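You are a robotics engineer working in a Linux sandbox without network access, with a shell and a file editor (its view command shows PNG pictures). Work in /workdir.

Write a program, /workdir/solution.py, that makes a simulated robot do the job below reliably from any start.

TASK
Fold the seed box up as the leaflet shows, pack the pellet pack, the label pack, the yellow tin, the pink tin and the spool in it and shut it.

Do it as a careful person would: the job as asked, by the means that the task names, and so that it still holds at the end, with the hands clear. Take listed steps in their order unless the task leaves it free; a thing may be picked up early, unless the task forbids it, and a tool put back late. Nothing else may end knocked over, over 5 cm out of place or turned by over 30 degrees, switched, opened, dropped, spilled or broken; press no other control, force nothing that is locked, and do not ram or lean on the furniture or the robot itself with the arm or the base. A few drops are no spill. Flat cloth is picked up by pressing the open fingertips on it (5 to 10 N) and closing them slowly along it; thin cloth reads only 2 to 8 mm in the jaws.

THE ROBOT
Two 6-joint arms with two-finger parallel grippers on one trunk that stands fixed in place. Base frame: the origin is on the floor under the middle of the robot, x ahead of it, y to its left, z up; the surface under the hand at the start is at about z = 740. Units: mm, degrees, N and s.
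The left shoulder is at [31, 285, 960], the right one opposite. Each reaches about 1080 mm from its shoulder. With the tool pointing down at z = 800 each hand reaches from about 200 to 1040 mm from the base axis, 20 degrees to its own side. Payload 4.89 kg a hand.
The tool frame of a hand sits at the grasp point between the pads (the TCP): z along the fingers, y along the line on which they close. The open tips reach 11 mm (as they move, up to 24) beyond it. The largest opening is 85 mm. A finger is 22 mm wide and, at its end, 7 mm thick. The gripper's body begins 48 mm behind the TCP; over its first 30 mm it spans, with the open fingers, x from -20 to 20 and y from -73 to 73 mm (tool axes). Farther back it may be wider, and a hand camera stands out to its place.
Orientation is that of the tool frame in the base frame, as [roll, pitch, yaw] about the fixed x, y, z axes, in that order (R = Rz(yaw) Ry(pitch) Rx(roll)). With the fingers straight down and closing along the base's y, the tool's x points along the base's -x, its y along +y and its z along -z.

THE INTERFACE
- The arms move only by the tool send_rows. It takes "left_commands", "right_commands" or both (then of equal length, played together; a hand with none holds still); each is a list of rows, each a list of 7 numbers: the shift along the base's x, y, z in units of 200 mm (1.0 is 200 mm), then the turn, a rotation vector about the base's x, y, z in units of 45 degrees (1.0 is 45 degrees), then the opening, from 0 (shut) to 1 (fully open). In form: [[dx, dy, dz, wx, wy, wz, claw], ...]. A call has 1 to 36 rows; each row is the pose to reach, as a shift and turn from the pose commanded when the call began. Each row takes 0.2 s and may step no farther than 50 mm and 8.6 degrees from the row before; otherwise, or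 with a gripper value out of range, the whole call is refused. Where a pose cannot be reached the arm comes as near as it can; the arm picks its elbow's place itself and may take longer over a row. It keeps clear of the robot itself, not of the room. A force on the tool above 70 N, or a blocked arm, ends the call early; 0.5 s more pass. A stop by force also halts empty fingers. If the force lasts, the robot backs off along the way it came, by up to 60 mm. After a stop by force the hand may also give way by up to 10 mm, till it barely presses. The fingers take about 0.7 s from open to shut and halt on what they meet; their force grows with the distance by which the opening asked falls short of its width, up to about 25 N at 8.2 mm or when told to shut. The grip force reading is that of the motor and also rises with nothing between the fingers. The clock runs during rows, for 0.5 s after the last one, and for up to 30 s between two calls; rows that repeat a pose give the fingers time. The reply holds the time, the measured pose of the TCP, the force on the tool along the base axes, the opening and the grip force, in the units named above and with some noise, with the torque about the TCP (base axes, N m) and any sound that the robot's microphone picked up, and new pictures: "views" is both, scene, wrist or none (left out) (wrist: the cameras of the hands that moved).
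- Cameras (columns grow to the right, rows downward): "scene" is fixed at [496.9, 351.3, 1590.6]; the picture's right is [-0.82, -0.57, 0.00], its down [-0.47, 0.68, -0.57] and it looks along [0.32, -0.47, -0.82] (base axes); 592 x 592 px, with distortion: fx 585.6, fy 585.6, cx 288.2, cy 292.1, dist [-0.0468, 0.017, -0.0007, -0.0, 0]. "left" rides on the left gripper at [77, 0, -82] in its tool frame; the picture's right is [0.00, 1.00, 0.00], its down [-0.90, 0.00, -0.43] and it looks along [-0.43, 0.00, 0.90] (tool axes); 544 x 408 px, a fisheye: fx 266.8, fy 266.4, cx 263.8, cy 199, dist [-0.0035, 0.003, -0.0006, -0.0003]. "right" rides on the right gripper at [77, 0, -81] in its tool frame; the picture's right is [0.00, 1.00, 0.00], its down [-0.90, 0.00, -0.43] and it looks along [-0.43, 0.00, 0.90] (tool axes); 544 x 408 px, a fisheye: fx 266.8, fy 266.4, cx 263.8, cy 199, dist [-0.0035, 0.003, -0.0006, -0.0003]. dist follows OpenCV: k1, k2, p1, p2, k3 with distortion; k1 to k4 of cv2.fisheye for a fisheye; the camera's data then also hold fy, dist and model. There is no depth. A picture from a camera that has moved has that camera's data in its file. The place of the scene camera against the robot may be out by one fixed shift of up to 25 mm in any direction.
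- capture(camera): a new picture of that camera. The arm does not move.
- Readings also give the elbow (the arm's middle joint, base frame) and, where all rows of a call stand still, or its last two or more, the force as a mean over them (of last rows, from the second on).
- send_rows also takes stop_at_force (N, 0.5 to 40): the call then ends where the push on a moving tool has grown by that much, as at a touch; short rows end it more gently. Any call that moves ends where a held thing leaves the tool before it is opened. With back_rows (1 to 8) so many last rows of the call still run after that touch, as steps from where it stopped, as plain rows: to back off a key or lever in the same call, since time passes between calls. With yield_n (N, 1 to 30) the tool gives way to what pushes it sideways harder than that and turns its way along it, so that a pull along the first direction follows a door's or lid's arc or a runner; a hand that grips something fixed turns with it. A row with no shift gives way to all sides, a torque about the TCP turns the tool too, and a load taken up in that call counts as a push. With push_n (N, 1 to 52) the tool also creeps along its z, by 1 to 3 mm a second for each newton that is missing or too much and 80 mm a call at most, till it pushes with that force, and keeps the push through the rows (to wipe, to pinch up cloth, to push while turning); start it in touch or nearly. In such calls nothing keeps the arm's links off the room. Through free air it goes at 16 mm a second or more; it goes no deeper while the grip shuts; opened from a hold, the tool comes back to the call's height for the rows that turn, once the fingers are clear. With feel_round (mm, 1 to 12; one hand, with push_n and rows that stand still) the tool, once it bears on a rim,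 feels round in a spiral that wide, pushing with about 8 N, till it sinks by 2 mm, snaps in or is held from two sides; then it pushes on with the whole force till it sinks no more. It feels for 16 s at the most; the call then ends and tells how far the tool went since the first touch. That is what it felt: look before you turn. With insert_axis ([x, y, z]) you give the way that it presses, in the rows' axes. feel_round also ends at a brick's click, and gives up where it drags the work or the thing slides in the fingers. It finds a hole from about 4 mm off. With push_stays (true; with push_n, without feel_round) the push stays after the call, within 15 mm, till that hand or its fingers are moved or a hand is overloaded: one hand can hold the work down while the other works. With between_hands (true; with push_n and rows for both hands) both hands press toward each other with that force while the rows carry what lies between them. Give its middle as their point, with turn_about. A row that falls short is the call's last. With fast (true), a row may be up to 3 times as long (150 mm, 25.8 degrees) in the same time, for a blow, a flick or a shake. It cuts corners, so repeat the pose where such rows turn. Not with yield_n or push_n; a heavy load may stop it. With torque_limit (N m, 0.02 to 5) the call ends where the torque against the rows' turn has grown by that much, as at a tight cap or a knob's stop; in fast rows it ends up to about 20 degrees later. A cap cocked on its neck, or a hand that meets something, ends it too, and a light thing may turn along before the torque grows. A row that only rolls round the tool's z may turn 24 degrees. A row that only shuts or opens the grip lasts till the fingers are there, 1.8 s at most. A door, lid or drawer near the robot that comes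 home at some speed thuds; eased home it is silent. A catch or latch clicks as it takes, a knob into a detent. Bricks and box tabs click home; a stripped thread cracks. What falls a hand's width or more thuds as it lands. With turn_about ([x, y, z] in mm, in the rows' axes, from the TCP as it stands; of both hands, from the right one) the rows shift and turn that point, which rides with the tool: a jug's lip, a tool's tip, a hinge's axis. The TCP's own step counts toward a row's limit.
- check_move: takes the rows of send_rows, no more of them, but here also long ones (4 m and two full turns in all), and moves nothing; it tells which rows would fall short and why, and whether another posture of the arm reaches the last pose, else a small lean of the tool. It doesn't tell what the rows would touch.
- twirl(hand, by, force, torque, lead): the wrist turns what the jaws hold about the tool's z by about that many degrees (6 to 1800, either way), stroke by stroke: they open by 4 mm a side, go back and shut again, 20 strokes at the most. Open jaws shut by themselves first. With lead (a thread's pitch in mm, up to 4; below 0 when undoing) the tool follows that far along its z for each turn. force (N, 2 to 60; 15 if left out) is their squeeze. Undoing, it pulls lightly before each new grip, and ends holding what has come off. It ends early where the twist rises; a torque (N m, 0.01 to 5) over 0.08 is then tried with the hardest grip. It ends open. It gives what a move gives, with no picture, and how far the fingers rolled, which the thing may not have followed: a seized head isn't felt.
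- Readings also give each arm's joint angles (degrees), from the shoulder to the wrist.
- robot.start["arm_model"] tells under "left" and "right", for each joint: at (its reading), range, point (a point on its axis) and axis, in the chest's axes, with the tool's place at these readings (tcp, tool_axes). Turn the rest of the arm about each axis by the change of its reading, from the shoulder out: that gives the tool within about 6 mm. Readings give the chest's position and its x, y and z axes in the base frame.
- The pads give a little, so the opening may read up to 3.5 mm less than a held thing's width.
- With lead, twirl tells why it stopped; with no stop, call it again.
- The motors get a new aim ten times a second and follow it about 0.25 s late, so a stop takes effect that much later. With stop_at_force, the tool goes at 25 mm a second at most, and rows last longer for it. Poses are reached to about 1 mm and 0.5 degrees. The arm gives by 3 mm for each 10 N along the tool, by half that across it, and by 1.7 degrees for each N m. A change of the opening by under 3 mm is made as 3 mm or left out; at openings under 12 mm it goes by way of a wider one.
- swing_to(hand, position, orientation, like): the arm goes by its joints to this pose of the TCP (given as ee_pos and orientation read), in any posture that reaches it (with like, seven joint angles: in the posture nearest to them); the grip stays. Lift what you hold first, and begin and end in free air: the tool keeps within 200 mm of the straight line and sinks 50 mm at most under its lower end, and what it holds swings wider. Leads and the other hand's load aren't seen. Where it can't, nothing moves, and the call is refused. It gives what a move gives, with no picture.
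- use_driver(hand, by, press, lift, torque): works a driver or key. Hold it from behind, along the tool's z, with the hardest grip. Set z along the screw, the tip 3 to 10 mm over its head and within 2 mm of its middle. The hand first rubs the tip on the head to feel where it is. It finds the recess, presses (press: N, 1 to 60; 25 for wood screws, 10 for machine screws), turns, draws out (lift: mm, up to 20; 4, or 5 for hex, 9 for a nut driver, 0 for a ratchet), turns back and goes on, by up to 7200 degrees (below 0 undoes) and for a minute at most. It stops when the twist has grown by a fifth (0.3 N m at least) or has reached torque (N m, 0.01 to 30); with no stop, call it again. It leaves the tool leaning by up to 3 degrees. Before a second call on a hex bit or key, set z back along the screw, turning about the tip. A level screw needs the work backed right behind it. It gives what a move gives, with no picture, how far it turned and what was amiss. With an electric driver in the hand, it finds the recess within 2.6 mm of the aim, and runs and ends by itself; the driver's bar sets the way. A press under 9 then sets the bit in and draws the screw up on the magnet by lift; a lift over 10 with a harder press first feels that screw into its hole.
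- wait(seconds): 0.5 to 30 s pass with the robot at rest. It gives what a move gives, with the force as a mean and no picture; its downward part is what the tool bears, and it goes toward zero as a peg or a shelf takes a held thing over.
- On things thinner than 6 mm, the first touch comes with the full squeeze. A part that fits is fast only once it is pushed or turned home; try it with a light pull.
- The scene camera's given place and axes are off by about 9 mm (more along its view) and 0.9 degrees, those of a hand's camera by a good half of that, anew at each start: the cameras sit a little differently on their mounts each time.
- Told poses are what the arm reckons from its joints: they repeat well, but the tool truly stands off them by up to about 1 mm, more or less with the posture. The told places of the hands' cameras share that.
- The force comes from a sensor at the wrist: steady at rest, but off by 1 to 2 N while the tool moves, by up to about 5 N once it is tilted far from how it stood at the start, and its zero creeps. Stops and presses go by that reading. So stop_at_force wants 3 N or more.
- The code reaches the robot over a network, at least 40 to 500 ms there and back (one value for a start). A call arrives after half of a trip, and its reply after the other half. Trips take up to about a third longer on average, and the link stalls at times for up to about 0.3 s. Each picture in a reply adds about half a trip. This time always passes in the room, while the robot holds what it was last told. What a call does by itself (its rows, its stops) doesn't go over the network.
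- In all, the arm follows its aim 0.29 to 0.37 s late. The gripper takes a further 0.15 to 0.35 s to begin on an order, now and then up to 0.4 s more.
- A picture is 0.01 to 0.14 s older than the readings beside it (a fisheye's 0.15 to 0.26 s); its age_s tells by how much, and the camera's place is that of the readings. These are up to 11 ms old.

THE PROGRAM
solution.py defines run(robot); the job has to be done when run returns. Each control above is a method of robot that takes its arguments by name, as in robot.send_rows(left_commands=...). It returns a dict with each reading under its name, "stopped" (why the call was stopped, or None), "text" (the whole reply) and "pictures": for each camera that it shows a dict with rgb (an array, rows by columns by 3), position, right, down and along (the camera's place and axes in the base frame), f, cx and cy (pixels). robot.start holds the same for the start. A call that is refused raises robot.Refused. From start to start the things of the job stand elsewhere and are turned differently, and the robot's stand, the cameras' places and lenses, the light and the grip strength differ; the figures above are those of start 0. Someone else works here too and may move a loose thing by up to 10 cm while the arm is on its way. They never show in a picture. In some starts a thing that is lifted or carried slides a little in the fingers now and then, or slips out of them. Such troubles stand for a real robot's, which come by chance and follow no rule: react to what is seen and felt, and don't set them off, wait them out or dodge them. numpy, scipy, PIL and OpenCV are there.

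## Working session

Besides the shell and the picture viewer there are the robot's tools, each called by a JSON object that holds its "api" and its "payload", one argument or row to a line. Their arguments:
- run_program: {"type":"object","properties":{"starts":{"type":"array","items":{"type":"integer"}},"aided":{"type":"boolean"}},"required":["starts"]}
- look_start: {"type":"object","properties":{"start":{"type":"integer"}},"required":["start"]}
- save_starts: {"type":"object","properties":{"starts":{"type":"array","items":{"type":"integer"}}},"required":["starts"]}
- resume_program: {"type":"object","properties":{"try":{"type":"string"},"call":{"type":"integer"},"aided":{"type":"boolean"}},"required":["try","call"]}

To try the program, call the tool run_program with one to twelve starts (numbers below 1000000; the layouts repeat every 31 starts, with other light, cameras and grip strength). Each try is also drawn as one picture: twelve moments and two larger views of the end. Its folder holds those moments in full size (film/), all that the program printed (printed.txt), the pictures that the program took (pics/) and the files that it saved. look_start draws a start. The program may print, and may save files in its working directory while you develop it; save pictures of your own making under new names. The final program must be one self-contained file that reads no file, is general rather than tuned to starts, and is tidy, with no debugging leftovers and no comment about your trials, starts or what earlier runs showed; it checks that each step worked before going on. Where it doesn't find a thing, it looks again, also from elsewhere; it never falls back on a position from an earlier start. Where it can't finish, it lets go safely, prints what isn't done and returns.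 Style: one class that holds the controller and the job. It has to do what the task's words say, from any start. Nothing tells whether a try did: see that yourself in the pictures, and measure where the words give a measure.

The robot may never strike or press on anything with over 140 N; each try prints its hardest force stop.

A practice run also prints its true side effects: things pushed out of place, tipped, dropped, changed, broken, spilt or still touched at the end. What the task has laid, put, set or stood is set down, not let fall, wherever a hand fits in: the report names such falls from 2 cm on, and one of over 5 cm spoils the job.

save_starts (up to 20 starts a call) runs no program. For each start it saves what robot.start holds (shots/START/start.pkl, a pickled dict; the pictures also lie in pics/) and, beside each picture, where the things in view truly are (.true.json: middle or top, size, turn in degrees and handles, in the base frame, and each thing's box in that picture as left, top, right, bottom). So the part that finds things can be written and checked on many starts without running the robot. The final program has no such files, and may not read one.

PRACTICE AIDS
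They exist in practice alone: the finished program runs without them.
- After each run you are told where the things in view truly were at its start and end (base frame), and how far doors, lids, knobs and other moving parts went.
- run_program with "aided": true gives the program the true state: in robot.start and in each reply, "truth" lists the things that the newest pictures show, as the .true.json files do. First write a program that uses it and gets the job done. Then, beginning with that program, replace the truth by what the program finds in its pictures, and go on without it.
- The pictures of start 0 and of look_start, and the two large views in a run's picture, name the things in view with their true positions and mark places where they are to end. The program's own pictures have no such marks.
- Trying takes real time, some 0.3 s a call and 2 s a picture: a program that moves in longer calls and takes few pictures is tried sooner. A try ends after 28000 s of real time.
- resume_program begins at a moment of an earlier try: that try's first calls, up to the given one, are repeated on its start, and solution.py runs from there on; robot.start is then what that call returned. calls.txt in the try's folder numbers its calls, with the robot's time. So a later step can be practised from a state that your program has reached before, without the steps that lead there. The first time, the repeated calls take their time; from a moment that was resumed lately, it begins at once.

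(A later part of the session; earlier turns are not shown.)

{"api": "run_program", "payload": {
  "starts": [96,98,100,103,108,109,114,116,120,122],
  "aided": false
}}

```text
start 96: the program ran to its end; ended at 769 s after 288 calls; force stops 0; side effects: none; picture: runs/065_start96/film.png
truly, at the start (base frame, mm): seed box middle [781.0, -228.0, 741.0], turned -166.0 degrees; pellet pack middle [944.0, 18.0, 752.0], turned 134.0 degrees; seed box inside top [782.0, -230.0, 743.0], turned -166.0 degrees; label pack middle [792.0, 250.0, 750.0], turned -158.0 degrees; yellow tin middle [691.0, 73.0, 751.0], turned -17.0 degrees; pink tin middle [819.0, 66.0, 751.0], turned -41.0 degrees; spool middle [912.0, 165.0, 753.0], turned -112.0 degrees; seed box right back ear middle [686.0, -368.0, 741.0], turned to 0.0 degrees (shut 90.0, open 0.0); seed box right side middle [658.0, -259.0, 741.0], turned to 0.0 degrees (shut 90.0, open 0.0); seed box right lid wing middle [723.0, -473.0, 741.0], turned to 0.0 degrees (shut 90.0, open 0.0); seed box back wall middle [809.0, -337.0, 741.0], turned to -0.0 degrees (shut 90.0, open 0.0); seed box right front ear middle [630.0, -150.0, 741.0], turned to -0.0 degrees (shut 90.0, open 0.0); seed box lid middle [835.0, -441.0, 741.0], turned to 0.0 degrees (shut 90.0, open 0.0); seed box front wall middle [754.0, -119.0, 741.0], turned to -0.0 degrees (shut 90.0, open 0.0); seed box wall top middle [746.0, -91.0, 741.0], turned to -0.0 degrees (shut 90.0, open 0.0); seed box inner wall middle [739.0, -64.0, 741.0], turned to -0.0 degrees (shut 90.0, open 0.0)
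truly, at the end (base frame, mm): seed box middle [659.0, -142.0, 741.0], turned -179.0 degrees; pellet pack middle [920.0, 29.0, 752.0], turned 135.0 degrees; seed box inside top [659.0, -144.0, 743.0], turned -179.0 degrees; label pack middle [792.0, 250.0, 750.0], turned -158.0 degrees; yellow tin middle [691.0, 73.0, 751.0], turned -17.0 degrees; pink tin middle [819.0, 66.0, 751.0], turned -41.0 degrees; spool middle [912.0, 165.0, 753.0], turned -112.0 degrees; seed box lid flap middle [662.0, -396.0, 889.0], turned to 67.3 degrees (shut 90.0, open 0.0); seed box right lid wing middle [565.0, -327.0, 838.0], turned to 91.8 degrees (shut 90.0, open 0.0); seed box lid middle [661.0, -335.0, 820.0], turned to -0.1 degrees (shut 90.0, open 0.0); seed box left lid wing middle [756.0, -326.0, 838.0], turned to 95.1 degrees (shut 90.0, open 0.0); seed box left side middle [761.0, -141.0, 767.0], turned to 89.1 degrees (shut 90.0, open 0.0); seed box wall top middle [659.0, -59.0, 793.0], turned to 87.9 degrees (shut 90.0, open 0.0); seed box front wall middle [659.0, -55.0, 767.0], turned to 89.4 degrees (shut 90.0, open 0.0); seed box inner wall middle [659.0, -62.0, 768.0], turned to 91.3 degrees (shut 90.0, open 0.0); seed box back wall middle [660.0, -249.0, 757.0], turned to 36.5 degrees (shut 90.0, open 0.0)
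truly, parts that move: seed box right back ear turns from 90 (shut) to 0 (open) degrees: 0 at the start, -37.8 to 169.7 on the way, 91.1 at the end; seed box right side turns from 90 (shut) to 0 (open) degrees: 0 at the start, 0 to 149.4 on the way, 89.1 at the end; seed box right lid wing turns from 90 (shut) to 0 (open) degrees: 0 at the start, 0 to 158.3 on the way, 91.8 at the end; seed box back wall turns from 90 (shut) to 0 (open) degrees: -0 at the start, -0 to 36.6 on the way, 36.5 at the end; seed box right front ear turns from 90 (shut) to 0 (open) degrees: -0 at the start, -37.8 to 165 on the way, 89.6 at the end; seed box lid turns from 90 (shut) to 0 (open) degrees: 0 at the start, -1.3 to 0.1 on the way, -0.1 at the end; seed box front wall turns from 90 (shut) to 0 (open) degrees: -0 at the start, -0 to 90.5 on the way, 89.4 at the end; seed box wall top turns from 90 (shut) to 0 (open) degrees: -0 at the start, -0 to 98.1 on the way, 87.9 at the end
Gave up, as the pellet pack cannot be picked up. Not done: packing, shutting the lid.

start 98: the program ran to its end; ended at 919 s after 381 calls; force stops 0; side effects: none; picture: runs/065_start98/film.png
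truly, at the start (base frame, mm): seed box middle [823.0, -167.0, 741.0], turned -162.0 degrees; pellet pack middle [982.0, 23.0, 752.0], turned -57.0 degrees; seed box inside top [824.0, -168.0, 743.0], turned -162.0 degrees; label pack middle [741.0, 36.0, 750.0], turned -171.0 degrees; yellow tin middle [768.0, 131.0, 751.0], turned -117.0 degrees; pink tin middle [923.0, 220.0, 751.0], turned -86.0 degrees; spool middle [852.0, 175.0, 753.0], turned 156.0 degrees; seed box right side middle [702.0, -205.0, 741.0], turned to 0.0 degrees (shut 90.0, open 0.0); seed box right back ear middle [736.0, -312.0, 741.0], turned to 0.0 degrees (shut 90.0, open 0.0); seed box right front ear middle [668.0, -98.0, 741.0], turned to -0.0 degrees (shut 90.0, open 0.0); seed box back wall middle [857.0, -274.0, 741.0], turned to -0.0 degrees (shut 90.0, open 0.0); seed box right lid wing middle [780.0, -414.0, 741.0], turned to 0.0 degrees (shut 90.0, open 0.0); seed box front wall middle [789.0, -60.0, 741.0], turned to -0.0 degrees (shut 90.0, open 0.0); seed box wall top middle [780.0, -32.0, 741.0], turned to -0.0 degrees (shut 90.0, open 0.0); seed box inner wall middle [772.0, -5.0, 741.0], turned to -0.0 degrees (shut 90.0, open 0.0); seed box lid middle [890.0, -376.0, 741.0], turned to 0.0 degrees (shut 90.0, open 0.0)
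truly, at the end (base frame, mm): seed box middle [706.0, -139.0, 741.0], turned -179.0 degrees; pellet pack middle [661.0, -107.0, 755.0], turned 0.0 degrees; seed box inside top [706.0, -140.0, 743.0], turned -179.0 degrees; yellow tin middle [766.0, -164.0, 754.0], turned -94.0 degrees; spool middle [650.0, -168.0, 756.0], turned -179.0 degrees; seed box wall top middle [704.0, -55.0, 793.0], turned to 88.7 degrees (shut 90.0, open 0.0); seed box front wall middle [704.0, -52.0, 767.0], turned to 89.4 degrees (shut 90.0, open 0.0); seed box lid flap middle [704.0, -64.0, 774.0], turned to 88.0 degrees (shut 90.0, open 0.0); seed box right front ear middle [631.0, -57.0, 767.0], turned to 89.6 degrees (shut 90.0, open 0.0); seed box back wall middle [708.0, -226.0, 767.0], turned to 87.5 degrees (shut 90.0, open 0.0); seed box left back ear middle [781.0, -220.0, 767.0], turned to 89.4 degrees (shut 90.0, open 0.0); seed box lid middle [706.0, -146.0, 794.0], turned to 91.5 degrees (shut 90.0, open 0.0); seed box right lid wing middle [611.0, -145.0, 774.0], turned to 94.4 degrees (shut 90.0, open 0.0); seed box right side middle [604.0, -141.0, 767.0], turned to 89.4 degrees (shut 90.0, open 0.0); seed box left lid wing middle [802.0, -140.0, 774.0], turned to 93.6 degrees (shut 90.0, open 0.0); seed box left side middle [808.0, -136.0, 767.0], turned to 89.4 degrees (shut 90.0, open 0.0)
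truly, parts that move: seed box right side turns from 90 (shut) to 0 (open) degrees: 0 at the start, 0 to 152.9 on the way, 89.4 at the end; seed box right back ear turns from 90 (shut) to 0 (open) degrees: 0 at the start, -51.8 to 166.7 on the way, 89.4 at the end; seed box right front ear turns from 90 (shut) to 0 (open) degrees: -0 at the start, -51.9 to 163.1 on the way, 89.6 at the end; seed box back wall turns from 90 (shut) to 0 (open) degrees: -0 at the start, -0.1 to 89.6 on the way, 87.5 at the end; seed box right lid wing turns from 90 (shut) to 0 (open) degrees: 0 at the start, 0 to 163 on the way, 94.4 at the end; seed box front wall turns from 90 (shut) to 0 (open) degrees: -0 at the start, -0 to 90.8 on the way, 89.4 at the end; seed box wall top turns from 90 (shut) to 0 (open) degrees: -0 at the start, -0 to 98.1 on the way, 88.7 at the end; seed box inner wall turns from 90 (shut) to 0 (open) degrees: -0 at the start, -0 to 109.6 on the way, 90.5 at the end
The seed box is folded, packed and shut.

start 100: the program ran to its end; ended at 945 s after 344 calls; force stops 0; side effects: none; picture: runs/065_start100/film.png
truly, at the start (base frame, mm): seed box middle [738.0, -172.0, 741.0], turned 158.0 degrees; pellet pack middle [793.0, 98.0, 752.0], turned -55.0 degrees; seed box inside top [738.0, -173.0, 743.0], turned 158.0 degrees; label pack middle [914.0, 144.0, 750.0], turned -55.0 degrees; yellow tin middle [947.0, -34.0, 751.0], turned 114.0 degrees; pink tin middle [769.0, 220.0, 751.0], turned 179.0 degrees; spool middle [695.0, 106.0, 753.0], turned 165.0 degrees; seed box right back ear middle [579.0, -228.0, 741.0], turned to 0.0 degrees (shut 90.0, open 0.0); seed box right side middle [620.0, -124.0, 741.0], turned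 to 0.0 degrees (shut 90.0, open 0.0); seed box right lid wing middle [547.0, -335.0, 741.0], turned to 0.0 degrees (shut 90.0, open 0.0); seed box back wall middle [696.0, -276.0, 741.0], turned to -0.0 degrees (shut 90.0, open 0.0); seed box right front ear middle [663.0, -20.0, 741.0], turned to -0.0 degrees (shut 90.0, open 0.0); seed box lid middle [657.0, -375.0, 741.0], turned to -0.0 degrees (shut 90.0, open 0.0); seed box front wall middle [780.0, -68.0, 741.0], turned to -0.0 degrees (shut 90.0, open 0.0); seed box wall top middle [791.0, -41.0, 741.0], turned to -0.0 degrees (shut 90.0, open 0.0); seed box left back ear middle [815.0, -323.0, 741.0], turned to 0.0 degrees (shut 90.0, open 0.0)
truly, at the end (base frame, mm): seed box middle [704.0, -139.0, 741.0], turned 180.0 degrees; pellet pack middle [656.0, -110.0, 755.0], turned 0.0 degrees; yellow tin middle [759.0, -166.0, 754.0], turned 142.0 degrees; pink tin middle [701.0, -178.0, 754.0], turned -165.0 degrees; spool middle [643.0, -170.0, 756.0], turned -168.0 degrees; seed box wall top middle [704.0, -55.0, 793.0], turned to 88.2 degrees (shut 90.0, open 0.0); seed box front wall middle [704.0, -52.0, 767.0], turned to 89.4 degrees (shut 90.0, open 0.0); seed box right front ear middle [632.0, -55.0, 767.0], turned to 89.6 degrees (shut 90.0, open 0.0); seed box inner wall middle [704.0, -59.0, 768.0], turned to 91.0 degrees (shut 90.0, open 0.0); seed box lid flap middle [704.0, -63.0, 770.0], turned to 88.6 degrees (shut 90.0, open 0.0); seed box back wall middle [704.0, -226.0, 767.0], turned to 89.0 degrees (shut 90.0, open 0.0); seed box right back ear middle [631.0, -220.0, 767.0], turned to 92.8 degrees (shut 90.0, open 0.0); seed box left back ear middle [777.0, -222.0, 767.0], turned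 to 89.5 degrees (shut 90.0, open 0.0); seed box lid middle [704.0, -144.0, 792.0], turned to 91.4 degrees (shut 90.0, open 0.0); seed box right lid wing middle [608.0, -141.0, 772.0], turned to 92.5 degrees (shut 90.0, open 0.0); seed box right side middle [603.0, -138.0, 767.0], turned to 89.9 degrees (shut 90.0, open 0.0)
truly, parts that move: seed box right back ear turns from 90 (shut) to 0 (open) degrees: 0 at the start, -39 to 169 on the way, 92.8 at the end; seed box right side turns from 90 (shut) to 0 (open) degrees: 0 at the start, 0 to 149.6 on the way, 89.9 at the end; seed box right lid wing turns from 90 (shut) to 0 (open) degrees: 0 at the start, 0 to 159.2 on the way, 92.5 at the end; seed box back wall turns from 90 (shut) to 0 (open) degrees: -0 at the start, -0.1 to 89.7 on the way, 89 at the end; seed box right front ear turns from 90 (shut) to 0 (open) degrees: -0 at the start, -39.1 to 165.1 on the way, 89.6 at the end; seed box lid turns from 90 (shut) to 0 (open) degrees: -0 at the start, -1.4 to 91.4 on the way, 91.4 at the end; seed box front wall turns from 90 (shut) to 0 (open) degrees: -0 at the start, -0 to 90.6 on the way, 89.4 at the end; seed box wall top turns from 90 (shut) to 0 (open) degrees: -0 at the start, -0.1 to 98.2 on the way, 88.2 at the end
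The seed box is folded, packed and shut.

start 103: the program ran to its end; ended at 881 s after 336 calls; force stops 0; side effects: none; picture: runs/065_start103/film.png
truly, at the start (base frame, mm): seed box middle [811.0, -220.0, 741.0], turned -176.0 degrees; pellet pack middle [809.0, 80.0, 752.0], turned -169.0 degrees; seed box inside top [811.0, -221.0, 743.0], turned -176.0 degrees; label pack middle [893.0, 164.0, 750.0], turned 152.0 degrees; yellow tin middle [694.0, 239.0, 751.0], turned 22.0 degrees; pink tin middle [659.0, 34.0, 751.0], turned 125.0 degrees; spool middle [850.0, 262.0, 753.0], turned -145.0 degrees; seed box right side middle [685.0, -229.0, 741.0], turned to 0.0 degrees (shut 90.0, open 0.0); seed box right front ear middle [676.0, -117.0, 741.0], turned to -0.0 degrees (shut 90.0, open 0.0); seed box right back ear middle [693.0, -340.0, 741.0], turned to 0.0 degrees (shut 90.0, open 0.0); seed box front wall middle [803.0, -108.0, 741.0], turned to -0.0 degrees (shut 90.0, open 0.0); seed box wall top middle [801.0, -79.0, 741.0], turned to -0.0 degrees (shut 90.0, open 0.0); seed box inner wall middle [799.0, -51.0, 741.0], turned to -0.0 degrees (shut 90.0, open 0.0); seed box back wall middle [820.0, -332.0, 741.0], turned to -0.0 degrees (shut 90.0, open 0.0); seed box right lid wing middle [711.0, -450.0, 741.0], turned to 0.0 degrees (shut 90.0, open 0.0)
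truly, at the end (base frame, mm): spool middle [646.0, -170.0, 756.0], turned -133.0 degrees; seed box wall top middle [703.0, -55.0, 793.0], turned to 89.3 degrees (shut 90.0, open 0.0); seed box front wall middle [703.0, -52.0, 767.0], turned to 89.4 degrees (shut 90.0, open 0.0); seed box right front ear middle [631.0, -57.0, 767.0], turned to 89.6 degrees (shut 90.0, open 0.0); seed box inner wall middle [703.0, -59.0, 768.0], turned to 89.9 degrees (shut 90.0, open 0.0); seed box back wall middle [706.0, -227.0, 767.0], turned to 87.5 degrees (shut 90.0, open 0.0); seed box lid middle [705.0, -146.0, 793.0], turned to 92.3 degrees (shut 90.0, open 0.0); seed box right lid wing middle [608.0, -144.0, 773.0], turned to 92.4 degrees (shut 90.0, open 0.0); seed box right side middle [603.0, -140.0, 767.0], turned to 90.0 degrees (shut 90.0, open 0.0); seed box left side middle [806.0, -137.0, 767.0], turned to 89.5 degrees (shut 90.0, open 0.0)
truly, parts that move: seed box right side turns from 90 (shut) to 0 (open) degrees: 0 at the start, 0 to 151.8 on the way, 90 at the end; seed box right front ear turns from 90 (shut) to 0 (open) degrees: -0 at the start, -47.4 to 163.4 on the way, 89.6 at the end; seed box right back ear turns from 90 (shut) to 0 (open) degrees: 0 at the start, -47.4 to 168.9 on the way, 89.5 at the end; seed box front wall turns from 90 (shut) to 0 (open) degrees: -0 at the start, -0 to 90.7 on the way, 89.4 at the end; seed box wall top turns from 90 (shut) to 0 (open) degrees: -0 at the start, -0 to 98.3 on the way, 89.3 at the end; seed box inner wall turns from 90 (shut) to 0 (open) degrees: -0 at the start, -0 to 108.7 on the way, 89.9 at the end; seed box back wall turns from 90 (shut) to 0 (open) degrees: -0 at the start, -0.1 to 89.7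 on the way, 87.5 at the end; seed box right lid wing turns from 90 (shut) to 0 (open) degrees: 0 at the start, 0 to 160.3 on the way, 92.4 at the end
The seed box is folded, packed and shut.

start 108: the program ran to its end; ended at 880 s after 355 calls; force stops 0; side effects: none; picture: runs/065_start108/film.png
truly, at the start (base frame, mm): seed box middle [756.0, -291.0, 741.0], turned 161.0 degrees; pellet pack middle [766.0, 197.0, 752.0], turned 130.0 degrees; seed box inside top [756.0, -293.0, 743.0], turned 161.0 degrees; label pack middle [934.0, 8.0, 750.0], turned -6.0 degrees; yellow tin middle [737.0, 81.0, 751.0], turned -47.0 degrees; pink tin middle [838.0, -19.0, 751.0], turned 175.0 degrees; spool middle [651.0, 155.0, 753.0], turned -26.0 degrees; seed box right side middle [636.0, -249.0, 741.0], turned to 0.0 degrees (shut 90.0, open 0.0); seed box right back ear middle [599.0, -354.0, 741.0], turned to 0.0 degrees (shut 90.0, open 0.0); seed box right front ear middle [674.0, -143.0, 741.0], turned to -0.0 degrees (shut 90.0, open 0.0); seed box right lid wing middle [572.0, -462.0, 741.0], turned to 0.0 degrees (shut 90.0, open 0.0); seed box back wall middle [719.0, -397.0, 741.0], turned to -0.0 degrees (shut 90.0, open 0.0); seed box front wall middle [794.0, -185.0, 741.0], turned to -0.0 degrees (shut 90.0, open 0.0); seed box wall top middle [803.0, -158.0, 741.0], turned to -0.0 degrees (shut 90.0, open 0.0); seed box inner wall middle [813.0, -131.0, 741.0], turned to -0.0 degrees (shut 90.0, open 0.0); seed box lid middle [683.0, -498.0, 741.0], turned to -0.0 degrees (shut 90.0, open 0.0)
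truly, at the end (base frame, mm): seed box middle [705.0, -142.0, 741.0], turned -178.0 degrees; yellow tin middle [768.0, -168.0, 754.0], turned -18.0 degrees; pink tin middle [709.0, -181.0, 754.0], turned -154.0 degrees; spool middle [652.0, -174.0, 756.0], turned -1.0 degrees; seed box wall top middle [703.0, -59.0, 793.0], turned to 86.1 degrees (shut 90.0, open 0.0); seed box front wall middle [703.0, -55.0, 767.0], turned to 89.4 degrees (shut 90.0, open 0.0); seed box lid flap middle [703.0, -67.0, 775.0], turned to 88.2 degrees (shut 90.0, open 0.0); seed box right front ear middle [630.0, -61.0, 767.0], turned to 89.6 degrees (shut 90.0, open 0.0); seed box inner wall middle [703.0, -63.0, 768.0], turned to 93.1 degrees (shut 90.0, open 0.0); seed box back wall middle [708.0, -230.0, 767.0], turned to 87.4 degrees (shut 90.0, open 0.0); seed box right back ear middle [635.0, -228.0, 767.0], turned to 89.4 degrees (shut 90.0, open 0.0); seed box left back ear middle [781.0, -223.0, 767.0], turned to 89.4 degrees (shut 90.0, open 0.0); seed box lid middle [706.0, -149.0, 794.0], turned to 91.2 degrees (shut 90.0, open 0.0); seed box right lid wing middle [610.0, -149.0, 775.0], turned to 93.1 degrees (shut 90.0, open 0.0); seed box right side middle [604.0, -145.0, 767.0], turned to 89.3 degrees (shut 90.0, open 0.0); seed box left lid wing middle [802.0, -143.0, 775.0], turned to 92.4 degrees (shut 90.0, open 0.0)
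truly, parts that move: seed box right side turns from 90 (shut) to 0 (open) degrees: 0 at the start, 0 to 152.5 on the way, 89.3 at the end; seed box right back ear turns from 90 (shut) to 0 (open) degrees: 0 at the start, -50.2 to 166.4 on the way, 89.4 at the end; seed box right front ear turns from 90 (shut) to 0 (open) degrees: -0 at the start, -50.3 to 162.2 on the way, 89.6 at the end; seed box right lid wing turns from 90 (shut) to 0 (open) degrees: 0 at the start, 0 to 161.6 on the way, 93.1 at the end; seed box back wall turns from 90 (shut) to 0 (open) degrees: -0 at the start, -0.2 to 88.9 on the way, 87.4 at the end; seed box front wall turns from 90 (shut) to 0 (open) degrees: -0 at the start, -0 to 90.5 on the way, 89.4 at the end; seed box wall top turns from 90 (shut) to 0 (open) degrees: -0 at the start, -0 to 98.1 on the way, 86.1 at the end; seed box inner wall turns from 90 (shut) to 0 (open) degrees: -0 at the start, -0 to 109.6 on the way, 93.1 at the end
The seed box is folded, packed and shut.

start 109: the program ran to its end; ended at 878 s after 339 calls; force stops 0; side effects: none; picture: runs/065_start109/film.png
truly, at the start (base frame, mm): seed box middle [810.0, -233.0, 741.0], turned 172.0 degrees; pellet pack middle [944.0, 91.0, 752.0], turned 174.0 degrees; seed box inside top [810.0, -235.0, 743.0], turned 172.0 degrees; label pack middle [805.0, 76.0, 750.0], turned 102.0 degrees; yellow tin middle [641.0, 38.0, 751.0], turned 128.0 degrees; pink tin middle [668.0, 126.0, 751.0], turned 106.0 degrees; spool middle [833.0, 232.0, 753.0], turned -177.0 degrees; seed box right side middle [684.0, -216.0, 741.0], turned to 0.0 degrees (shut 90.0, open 0.0); seed box right back ear middle [669.0, -326.0, 741.0],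 turned to 0.0 degrees (shut 90.0, open 0.0); seed box right front ear middle [700.0, -104.0, 741.0], turned to -0.0 degrees (shut 90.0, open 0.0); seed box right lid wing middle [664.0, -438.0, 741.0], turned to 0.0 degrees (shut 90.0, open 0.0); seed box back wall middle [795.0, -345.0, 741.0], turned to -0.0 degrees (shut 90.0, open 0.0); seed box front wall middle [826.0, -122.0, 741.0], turned to -0.0 degrees (shut 90.0, open 0.0); seed box lid middle [780.0, -451.0, 741.0], turned to 0.0 degrees (shut 90.0, open 0.0); seed box wall top middle [830.0, -94.0, 741.0], turned to -0.0 degrees (shut 90.0, open 0.0); seed box inner wall middle [834.0, -66.0, 741.0], turned to -0.0 degrees (shut 90.0, open 0.0)
truly, at the end (base frame, mm): seed box middle [702.0, -141.0, 741.0], turned -180.0 degrees; spool middle [641.0, -173.0, 756.0], turned -164.0 degrees; seed box wall top middle [702.0, -58.0, 793.0], turned to 90.3 degrees (shut 90.0, open 0.0); seed box front wall middle [702.0, -55.0, 767.0], turned to 89.4 degrees (shut 90.0, open 0.0); seed box right front ear middle [630.0, -58.0, 767.0], turned to 89.6 degrees (shut 90.0, open 0.0); seed box inner wall middle [702.0, -62.0, 767.0], turned to 88.9 degrees (shut 90.0, open 0.0); seed box back wall middle [702.0, -229.0, 767.0], turned to 87.6 degrees (shut 90.0, open 0.0); seed box lid middle [702.0, -149.0, 791.0], turned to 93.1 degrees (shut 90.0, open 0.0); seed box right lid wing middle [606.0, -146.0, 772.0], turned to 92.4 degrees (shut 90.0, open 0.0); seed box right side middle [601.0, -142.0, 767.0], turned to 89.9 degrees (shut 90.0, open 0.0); seed box left side middle [804.0, -141.0, 767.0], turned to 89.5 degrees (shut 90.0, open 0.0)
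truly, parts that move: seed box right side turns from 90 (shut) to 0 (open) degrees: 0 at the start, 0 to 150.8 on the way, 89.9 at the end; seed box right back ear turns from 90 (shut) to 0 (open) degrees: 0 at the start, -43.2 to 169.1 on the way, 89.5 at the end; seed box right front ear turns from 90 (shut) to 0 (open) degrees: -0 at the start, -43.3 to 165.1 on the way, 89.6 at the end; seed box right lid wing turns from 90 (shut) to 0 (open) degrees: 0 at the start, 0 to 160.1 on the way, 92.4 at the end; seed box back wall turns from 90 (shut) to 0 (open) degrees: -0 at the start, -0.2 to 89.6 on the way, 87.6 at the end; seed box front wall turns from 90 (shut) to 0 (open) degrees: -0 at the start, -0 to 90.6 on the way, 89.4 at the end; seed box lid turns from 90 (shut) to 0 (open) degrees: 0 at the start, -1.4 to 93.1 on the way, 93.1 at the end; seed box wall top turns from 90 (shut) to 0 (open) degrees: -0 at the start, -0 to 98.2 on the way, 90.3 at the end
The seed box is folded, packed and shut.

start 114: the program ran to its end; ended at 894 s after 352 calls; force stops 0; side effects: none; picture: runs/065_start114/film.png
truly, at the start (base frame, mm): seed box middle [761.0, -228.0, 741.0], turned 157.0 degrees; pellet pack middle [823.0, 139.0, 752.0], turned 145.0 degrees; seed box inside top [761.0, -230.0, 743.0], turned 157.0 degrees; label pack middle [980.0, 4.0, 750.0], turned -160.0 degrees; yellow tin middle [821.0, 312.0, 751.0], turned -136.0 degrees; pink tin middle [727.0, 118.0, 751.0], turned 18.0 degrees; spool middle [949.0, 144.0, 753.0], turned -83.0 degrees; seed box right back ear middle [601.0, -282.0, 741.0], turned to 0.0 degrees (shut 90.0, open 0.0); seed box right side middle [644.0, -179.0, 741.0], turned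 to 0.0 degrees (shut 90.0, open 0.0); seed box right lid wing middle [567.0, -388.0, 741.0], turned to 0.0 degrees (shut 90.0, open 0.0); seed box back wall middle [718.0, -332.0, 741.0], turned to -0.0 degrees (shut 90.0, open 0.0); seed box right front ear middle [688.0, -75.0, 741.0], turned to -0.0 degrees (shut 90.0, open 0.0); seed box lid middle [676.0, -430.0, 741.0], turned to -0.0 degrees (shut 90.0, open 0.0); seed box front wall middle [805.0, -125.0, 741.0], turned to -0.0 degrees (shut 90.0, open 0.0); seed box wall top middle [816.0, -98.0, 741.0], turned to -0.0 degrees (shut 90.0, open 0.0); seed box inner wall middle [827.0, -72.0, 741.0], turned to -0.0 degrees (shut 90.0, open 0.0)
truly, at the end (base frame, mm): seed box middle [705.0, -138.0, 741.0], turned -180.0 degrees; spool middle [648.0, -170.0, 756.0], turned -65.0 degrees; seed box wall top middle [705.0, -55.0, 793.0], turned to 89.0 degrees (shut 90.0, open 0.0); seed box front wall middle [705.0, -51.0, 767.0], turned to 89.4 degrees (shut 90.0, open 0.0); seed box right front ear middle [633.0, -55.0, 767.0], turned to 89.6 degrees (shut 90.0, open 0.0); seed box inner wall middle [705.0, -59.0, 768.0], turned to 90.2 degrees (shut 90.0, open 0.0); seed box back wall middle [706.0, -225.0, 767.0], turned to 89.0 degrees (shut 90.0, open 0.0); seed box lid middle [705.0, -144.0, 791.0], turned to 91.7 degrees (shut 90.0, open 0.0); seed box right lid wing middle [610.0, -142.0, 772.0], turned to 94.2 degrees (shut 90.0, open 0.0); seed box right side middle [604.0, -139.0, 767.0], turned to 90.4 degrees (shut 90.0, open 0.0); seed box left side middle [807.0, -138.0, 767.0], turned to 89.3 degrees (shut 90.0, open 0.0); leaflet middle [1042.0, -306.0, 873.0], turned -97.0 degrees
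truly, parts that move: seed box right back ear turns from 90 (shut) to 0 (open) degrees: 0 at the start, -52.1 to 166.8 on the way, 89.6 at the end; seed box right side turns from 90 (shut) to 0 (open) degrees: 0 at the start, 0 to 153.1 on the way, 90.4 at the end; seed box right lid wing turns from 90 (shut) to 0 (open) degrees: 0 at the start, 0 to 162.7 on the way, 94.2 at the end; seed box back wall turns from 90 (shut) to 0 (open) degrees: -0 at the start, -0.1 to 89.8 on the way, 89 at the end; seed box right front ear turns from 90 (shut) to 0 (open) degrees: -0 at the start, -52.2 to 162.2 on the way, 89.6 at the end; seed box lid turns from 90 (shut) to 0 (open) degrees: -0 at the start, -1.4 to 91.7 on the way, 91.7 at the end; seed box front wall turns from 90 (shut) to 0 (open) degrees: -0 at the start, -0 to 90.6 on the way, 89.4 at the end; seed box wall top turns from 90 (shut) to 0 (open) degrees: -0 at the start, -0.1 to 98.1 on the way, 89 at the end
The seed box is folded, packed and shut.

start 116: the program ran to its end; ended at 1006 s after 364 calls; force stops 0; side effects: none; picture: runs/065_start116/film.png
truly, at the start (base frame, mm): seed box middle [774.0, -268.0, 741.0], turned 152.0 degrees; pellet pack middle [834.0, 173.0, 752.0], turned -150.0 degrees; seed box inside top [774.0, -270.0, 743.0], turned 152.0 degrees; label pack middle [974.0, -14.0, 750.0], turned -71.0 degrees; yellow tin middle [975.0, 148.0, 751.0], turned -139.0 degrees; pink tin middle [795.0, 23.0, 751.0], turned -131.0 degrees; spool middle [882.0, 57.0, 753.0], turned -98.0 degrees; seed box back wall middle [721.0, -367.0, 741.0], turned to -0.0 degrees (shut 90.0, open 0.0); seed box lid middle [671.0, -461.0, 741.0], turned to 0.0 degrees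 (shut 90.0, open 0.0); seed box right back ear middle [610.0, -307.0, 741.0], turned to 0.0 degrees (shut 90.0, open 0.0); seed box left back ear middle [833.0, -427.0, 741.0], turned to 0.0 degrees (shut 90.0, open 0.0); seed box right lid wing middle [566.0, -409.0, 741.0], turned to 0.0 degrees (shut 90.0, open 0.0); seed box left lid wing middle [772.0, -520.0, 741.0], turned to 0.0 degrees (shut 90.0, open 0.0); seed box right side middle [662.0, -208.0, 741.0], turned to 0.0 degrees (shut 90.0, open 0.0); seed box lid flap middle [622.0, -552.0, 741.0], turned to 0.0 degrees (shut 90.0, open 0.0); seed box left side middle [886.0, -328.0, 741.0], turned to 0.0 degrees (shut 90.0, open 0.0)
truly, at the end (base frame, mm): seed box middle [704.0, -139.0, 741.0], turned 180.0 degrees; label pack middle [743.0, -109.0, 753.0], turned 0.0 degrees; yellow tin middle [760.0, -166.0, 754.0], turned -123.0 degrees; spool middle [643.0, -171.0, 756.0], turned -78.0 degrees; seed box wall top middle [704.0, -55.0, 793.0], turned to 89.0 degrees (shut 90.0, open 0.0); seed box front wall middle [704.0, -52.0, 767.0], turned to 89.4 degrees (shut 90.0, open 0.0); seed box right front ear middle [632.0, -55.0, 767.0], turned to 89.6 degrees (shut 90.0, open 0.0); seed box inner wall middle [704.0, -59.0, 768.0], turned to 90.2 degrees (shut 90.0, open 0.0); seed box lid flap middle [704.0, -64.0, 770.0], turned to 86.8 degrees (shut 90.0, open 0.0); seed box back wall middle [704.0, -227.0, 767.0], turned to 87.6 degrees (shut 90.0, open 0.0); seed box left back ear middle [777.0, -223.0, 767.0], turned to 89.4 degrees (shut 90.0, open 0.0); seed box lid middle [704.0, -146.0, 792.0], turned to 92.9 degrees (shut 90.0, open 0.0); seed box right lid wing middle [608.0, -143.0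, 772.0], turned to 92.4 degrees (shut 90.0, open 0.0); seed box right side middle [602.0, -139.0, 767.0], turned to 89.4 degrees (shut 90.0, open 0.0); seed box left side middle [806.0, -139.0, 767.0], turned to 89.7 degrees (shut 90.0, open 0.0)
truly, parts that move: seed box back wall turns from 90 (shut) to 0 (open) degrees: -0 at the start, -0.1 to 89.2 on the way, 87.6 at the end; seed box lid turns from 90 (shut) to 0 (open) degrees: 0 at the start, -1.3 to 92.9 on the way, 92.9 at the end; seed box right back ear turns from 90 (shut) to 0 (open) degrees: 0 at the start, -41.2 to 169 on the way, 89.4 at the end; seed box left back ear turns from 90 (shut) to 0 (open) degrees: 0 at the start, -46.3 to 166.8 on the way, 89.4 at the end; seed box right lid wing turns from 90 (shut) to 0 (open) degrees: 0 at the start, 0 to 159 on the way, 92.4 at the end; seed box left lid wing turns from 90 (shut) to 0 (open) degrees: 0 at the start, 0 to 163.4 on the way, 95.3 at the end; seed box right side turns from 90 (shut) to 0 (open) degrees: 0 at the start, 0 to 150.2 on the way, 89.4 at the end; seed box lid flap turns from 90 (shut) to 0 (open) degrees: 0 at the start, 0 to 118.2 on the way, 86.8 at the end
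The seed box is folded, packed and shut.

start 120: the program ran to its end; ended at 1017 s after 363 calls; force stops 0; side effects: none; picture: runs/065_start120/film.png
truly, at the start (base frame, mm): seed box middle [763.0, -249.0, 741.0], turned -152.0 degrees; pellet pack middle [932.0, -21.0, 752.0], turned 163.0 degrees; seed box inside top [764.0, -251.0, 743.0], turned -152.0 degrees; label pack middle [682.0, 118.0, 750.0], turned -86.0 degrees; yellow tin middle [792.0, 58.0, 751.0], turned -32.0 degrees; pink tin middle [668.0, 16.0, 751.0], turned -3.0 degrees; spool middle [927.0, 188.0, 753.0], turned -101.0 degrees; seed box right side middle [651.0, -309.0, 741.0], turned to 0.0 degrees (shut 90.0, open 0.0); seed box right front ear middle [598.0, -210.0, 741.0], turned to -0.0 degrees (shut 90.0, open 0.0); seed box right back ear middle [704.0, -408.0, 741.0], turned to 0.0 degrees (shut 90.0, open 0.0); seed box front wall middle [710.0, -150.0, 741.0], turned to -0.0 degrees (shut 90.0, open 0.0); seed box wall top middle [696.0, -125.0, 741.0], turned to -0.0 degrees (shut 90.0, open 0.0); seed box back wall middle [816.0, -348.0, 741.0], turned to -0.0 degrees (shut 90.0, open 0.0); seed box inner wall middle [683.0, -100.0, 741.0], turned to -0.0 degrees (shut 90.0, open 0.0); seed box right lid wing middle [765.0, -501.0, 741.0], turned to 0.0 degrees (shut 90.0, open 0.0); seed box lid middle [866.0, -442.0, 741.0], turned to 0.0 degrees (shut 90.0, open 0.0)
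truly, at the end (base frame, mm): seed box middle [705.0, -141.0, 741.0], turned -179.0 degrees; spool middle [647.0, -172.0, 756.0], turned -85.0 degrees; seed box wall top middle [704.0, -58.0, 793.0], turned to 88.3 degrees (shut 90.0, open 0.0); seed box front wall middle [703.0, -55.0, 767.0], turned to 89.4 degrees (shut 90.0, open 0.0); seed box lid flap middle [704.0, -66.0, 776.0], turned to 88.4 degrees (shut 90.0, open 0.0); seed box right front ear middle [631.0, -59.0, 767.0], turned to 89.6 degrees (shut 90.0, open 0.0); seed box inner wall middle [704.0, -62.0, 768.0], turned to 90.9 degrees (shut 90.0, open 0.0); seed box back wall middle [707.0, -229.0, 767.0], turned to 87.4 degrees (shut 90.0, open 0.0); seed box lid middle [705.0, -149.0, 795.0], turned to 91.0 degrees (shut 90.0, open 0.0); seed box right lid wing middle [610.0, -147.0, 775.0], turned to 94.0 degrees (shut 90.0, open 0.0); seed box right side middle [603.0, -143.0, 767.0], turned to 89.3 degrees (shut 90.0, open 0.0); seed box left side middle [807.0, -139.0, 767.0], turned to 89.3 degrees (shut 90.0, open 0.0)
truly, parts that move: seed box right side turns from 90 (shut) to 0 (open) degrees: 0 at the start, 0 to 151.1 on the way, 89.3 at the end; seed box right front ear turns from 90 (shut) to 0 (open) degrees: -0 at the start, -45 to 163.9 on the way, 89.6 at the end; seed box right back ear turns from 90 (shut) to 0 (open) degrees: 0 at the start, -44.9 to 168.8 on the way, 89.4 at the end; seed box front wall turns from 90 (shut) to 0 (open) degrees: -0 at the start, -0 to 90.5 on the way, 89.4 at the end; seed box wall top turns from 90 (shut) to 0 (open) degrees: -0 at the start, -0 to 98.2 on the way, 88.3 at the end; seed box back wall turns from 90 (shut) to 0 (open) degrees: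 -0 at the start, -0 to 89.9 on the way, 87.4 at the end; seed box inner wall turns from 90 (shut) to 0 (open) degrees: -0 at the start, -0 to 109.6 on the way, 90.9 at the end; seed box right lid wing turns from 90 (shut) to 0 (open) degrees: 0 at the start, 0 to 161.7 on the way, 94 at the end
The seed box is folded, packed and shut.

start 122: the program ran to its end; ended at 777 s after 284 calls; force stops 0; side effects: none; picture: runs/065_start122/film.png
truly, at the start (base frame, mm): seed box middle [799.0, -173.0, 741.0], turned -165.0 degrees; pellet pack middle [968.0, 160.0, 752.0], turned 40.0 degrees; seed box inside top [800.0, -175.0, 743.0], turned -165.0 degrees; label pack middle [813.0, 251.0, 750.0], turned 131.0 degrees; yellow tin middle [765.0, 111.0, 751.0], turned 8.0 degrees; pink tin middle [982.0, 254.0, 751.0], turned 135.0 degrees; spool middle [651.0, 236.0, 753.0], turned 144.0 degrees; seed box right front ear middle [647.0, -97.0, 741.0], turned to -0.0 degrees (shut 90.0, open 0.0); seed box right side middle [676.0, -206.0, 741.0], turned to 0.0 degrees (shut 90.0, open 0.0); seed box right back ear middle [706.0, -314.0, 741.0], turned to 0.0 degrees (shut 90.0, open 0.0); seed box front wall middle [770.0, -65.0, 741.0], turned to -0.0 degrees (shut 90.0, open 0.0); seed box wall top middle [762.0, -37.0, 741.0], turned to -0.0 degrees (shut 90.0, open 0.0); seed box inner wall middle [755.0, -9.0, 741.0], turned to -0.0 degrees (shut 90.0, open 0.0); seed box back wall middle [828.0, -281.0, 741.0], turned to -0.0 degrees (shut 90.0, open 0.0); seed box right lid wing middle [744.0, -418.0, 741.0], turned to 0.0 degrees (shut 90.0, open 0.0)
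truly, at the end (base frame, mm): seed box middle [660.0, -141.0, 741.0], turned -180.0 degrees; pellet pack middle [959.0, 163.0, 752.0], turned 39.0 degrees; seed box inside top [660.0, -142.0, 743.0], turned -180.0 degrees; label pack middle [813.0, 251.0, 750.0], turned 131.0 degrees; yellow tin middle [765.0, 111.0, 751.0], turned 8.0 degrees; pink tin middle [982.0, 254.0, 751.0], turned 135.0 degrees; spool middle [651.0, 236.0, 753.0], turned 144.0 degrees; seed box lid flap middle [662.0, -396.0, 889.0], turned to 65.2 degrees (shut 90.0, open 0.0); seed box right lid wing middle [566.0, -326.0, 838.0], turned to 94.3 degrees (shut 90.0, open 0.0); seed box lid middle [661.0, -334.0, 820.0], turned to -0.1 degrees (shut 90.0, open 0.0); seed box left lid wing middle [757.0, -325.0, 838.0], turned to 94.9 degrees (shut 90.0, open 0.0); seed box back wall middle [661.0, -248.0, 757.0], turned to 36.3 degrees (shut 90.0, open 0.0); seed box left front ear middle [732.0, -57.0, 767.0], turned to 89.6 degrees (shut 90.0, open 0.0); seed box right back ear middle [587.0, -224.0, 767.0], turned to 90.2 degrees (shut 90.0, open 0.0); seed box left back ear middle [734.0, -223.0, 767.0], turned to 90.0 degrees (shut 90.0, open 0.0); seed box wall top middle [659.0, -57.0, 793.0], turned to 89.0 degrees (shut 90.0, open 0.0)
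truly, parts that move: seed box right front ear turns from 90 (shut) to 0 (open) degrees: -0 at the start, -47.6 to 164 on the way, 89.6 at the end; seed box right side turns from 90 (shut) to 0 (open) degrees: 0 at the start, 0 to 151.8 on the way, 89.2 at the end; seed box right back ear turns from 90 (shut) to 0 (open) degrees: 0 at the start, -47.5 to 168.4 on the way, 90.2 at the end; seed box front wall turns from 90 (shut) to 0 (open) degrees: -0 at the start, -0 to 90.5 on the way, 89.4 at the end; seed box wall top turns from 90 (shut) to 0 (open) degrees: -0 at the start, -0 to 98.1 on the way, 89 at the end; seed box inner wall turns from 90 (shut) to 0 (open) degrees: -0 at the start, -0 to 109.7 on the way, 90.2 at the end; seed box back wall turns from 90 (shut) to 0 (open) degrees: -0 at the start, -0.1 to 36.3 on the way, 36.3 at the end; seed box right lid wing turns from 90 (shut) to 0 (open) degrees: 0 at the start, 0 to 162 on the way, 94.3 at the end
Gave up, as the pellet pack cannot be picked up. Not done: packing, shutting the lid.
```

```bash
cd /workdir/runs; ls 065_start96 065_start96/pics | tail -40; tail -60 065_start122/calls.txt | cut -c1-220
```

```text
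089_right.json
089_right.png
117_right.json
117_right.png
137_right.json
137_right.png
157_right.json
157_right.png
194_right.json
194_right.png
205_right.json
205_right.png
219_right.json
219_right.png
237_right.json
237_right.png
258_right.json
258_right.png
277_right.json
277_right.png
284_right.json
284_right.png
298_right.json
298_right.png
302_left.json
302_left.png
309_left.json
309_left.png
311_left.json
311_left.png
317_left.json
317_left.png
319_left.json
319_left.png
325_left.json
325_left.png
327_left.json
327_left.png
334_left.json
334_left.png
225 622.4 s send_rows
226 624.9 s send_rows
227 626.1 s send_rows
228 631.4 s send_rows
229 631.6 s capture
230 634.9 s send_rows
231 638.6 s send_rows
232 639.9 s send_rows
233 642.7 s send_rows
234 646.9 s send_rows
235 647.1 s capture
236 651.7 s send_rows
237 653.8 s send_rows
238 655.5 s send_rows
239 657.0 s send_rows
240 662.0 s send_rows
241 664.9 s send_rows
242 672.6 s send_rows
243 677.1 s send_rows
244 679.2 s send_rows
245 680.4 s send_rows
246 682.7 s send_rows
247 686.0 s send_rows
248 686.2 s capture
249 688.8 s send_rows
250 691.1 s send_rows
251 694.5 s send_rows
252 694.7 s capture
253 701.8 s send_rows
254 703.3 s send_rows
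255 705.3 s send_rows
256 706.6 s send_rows
257 712.5 s send_rows
258 712.7 s capture
259 714.6 s send_rows
260 714.8 s capture
261 722.0 s send_rows
262 723.4 s send_rows
263 725.5 s send_rows
264 726.8 s send_rows
265 732.7 s send_rows
266 732.9 s capture
267 734.7 s send_rows
268 735.0 s capture
269 742.1 s send_rows
270 743.6 s send_rows
271 745.7 s send_rows
272 747.0 s send_rows
273 752.9 s send_rows
274 753.1 s capture
275 754.9 s send_rows
276 755.1 s capture
277 762.2 s send_rows
278 763.7 s send_rows
279 765.8 s send_rows
280 767.0 s send_rows
281 772.9 s send_rows
282 773.2 s capture
283 775.1 s send_rows
284 776.4 s send_rows
```

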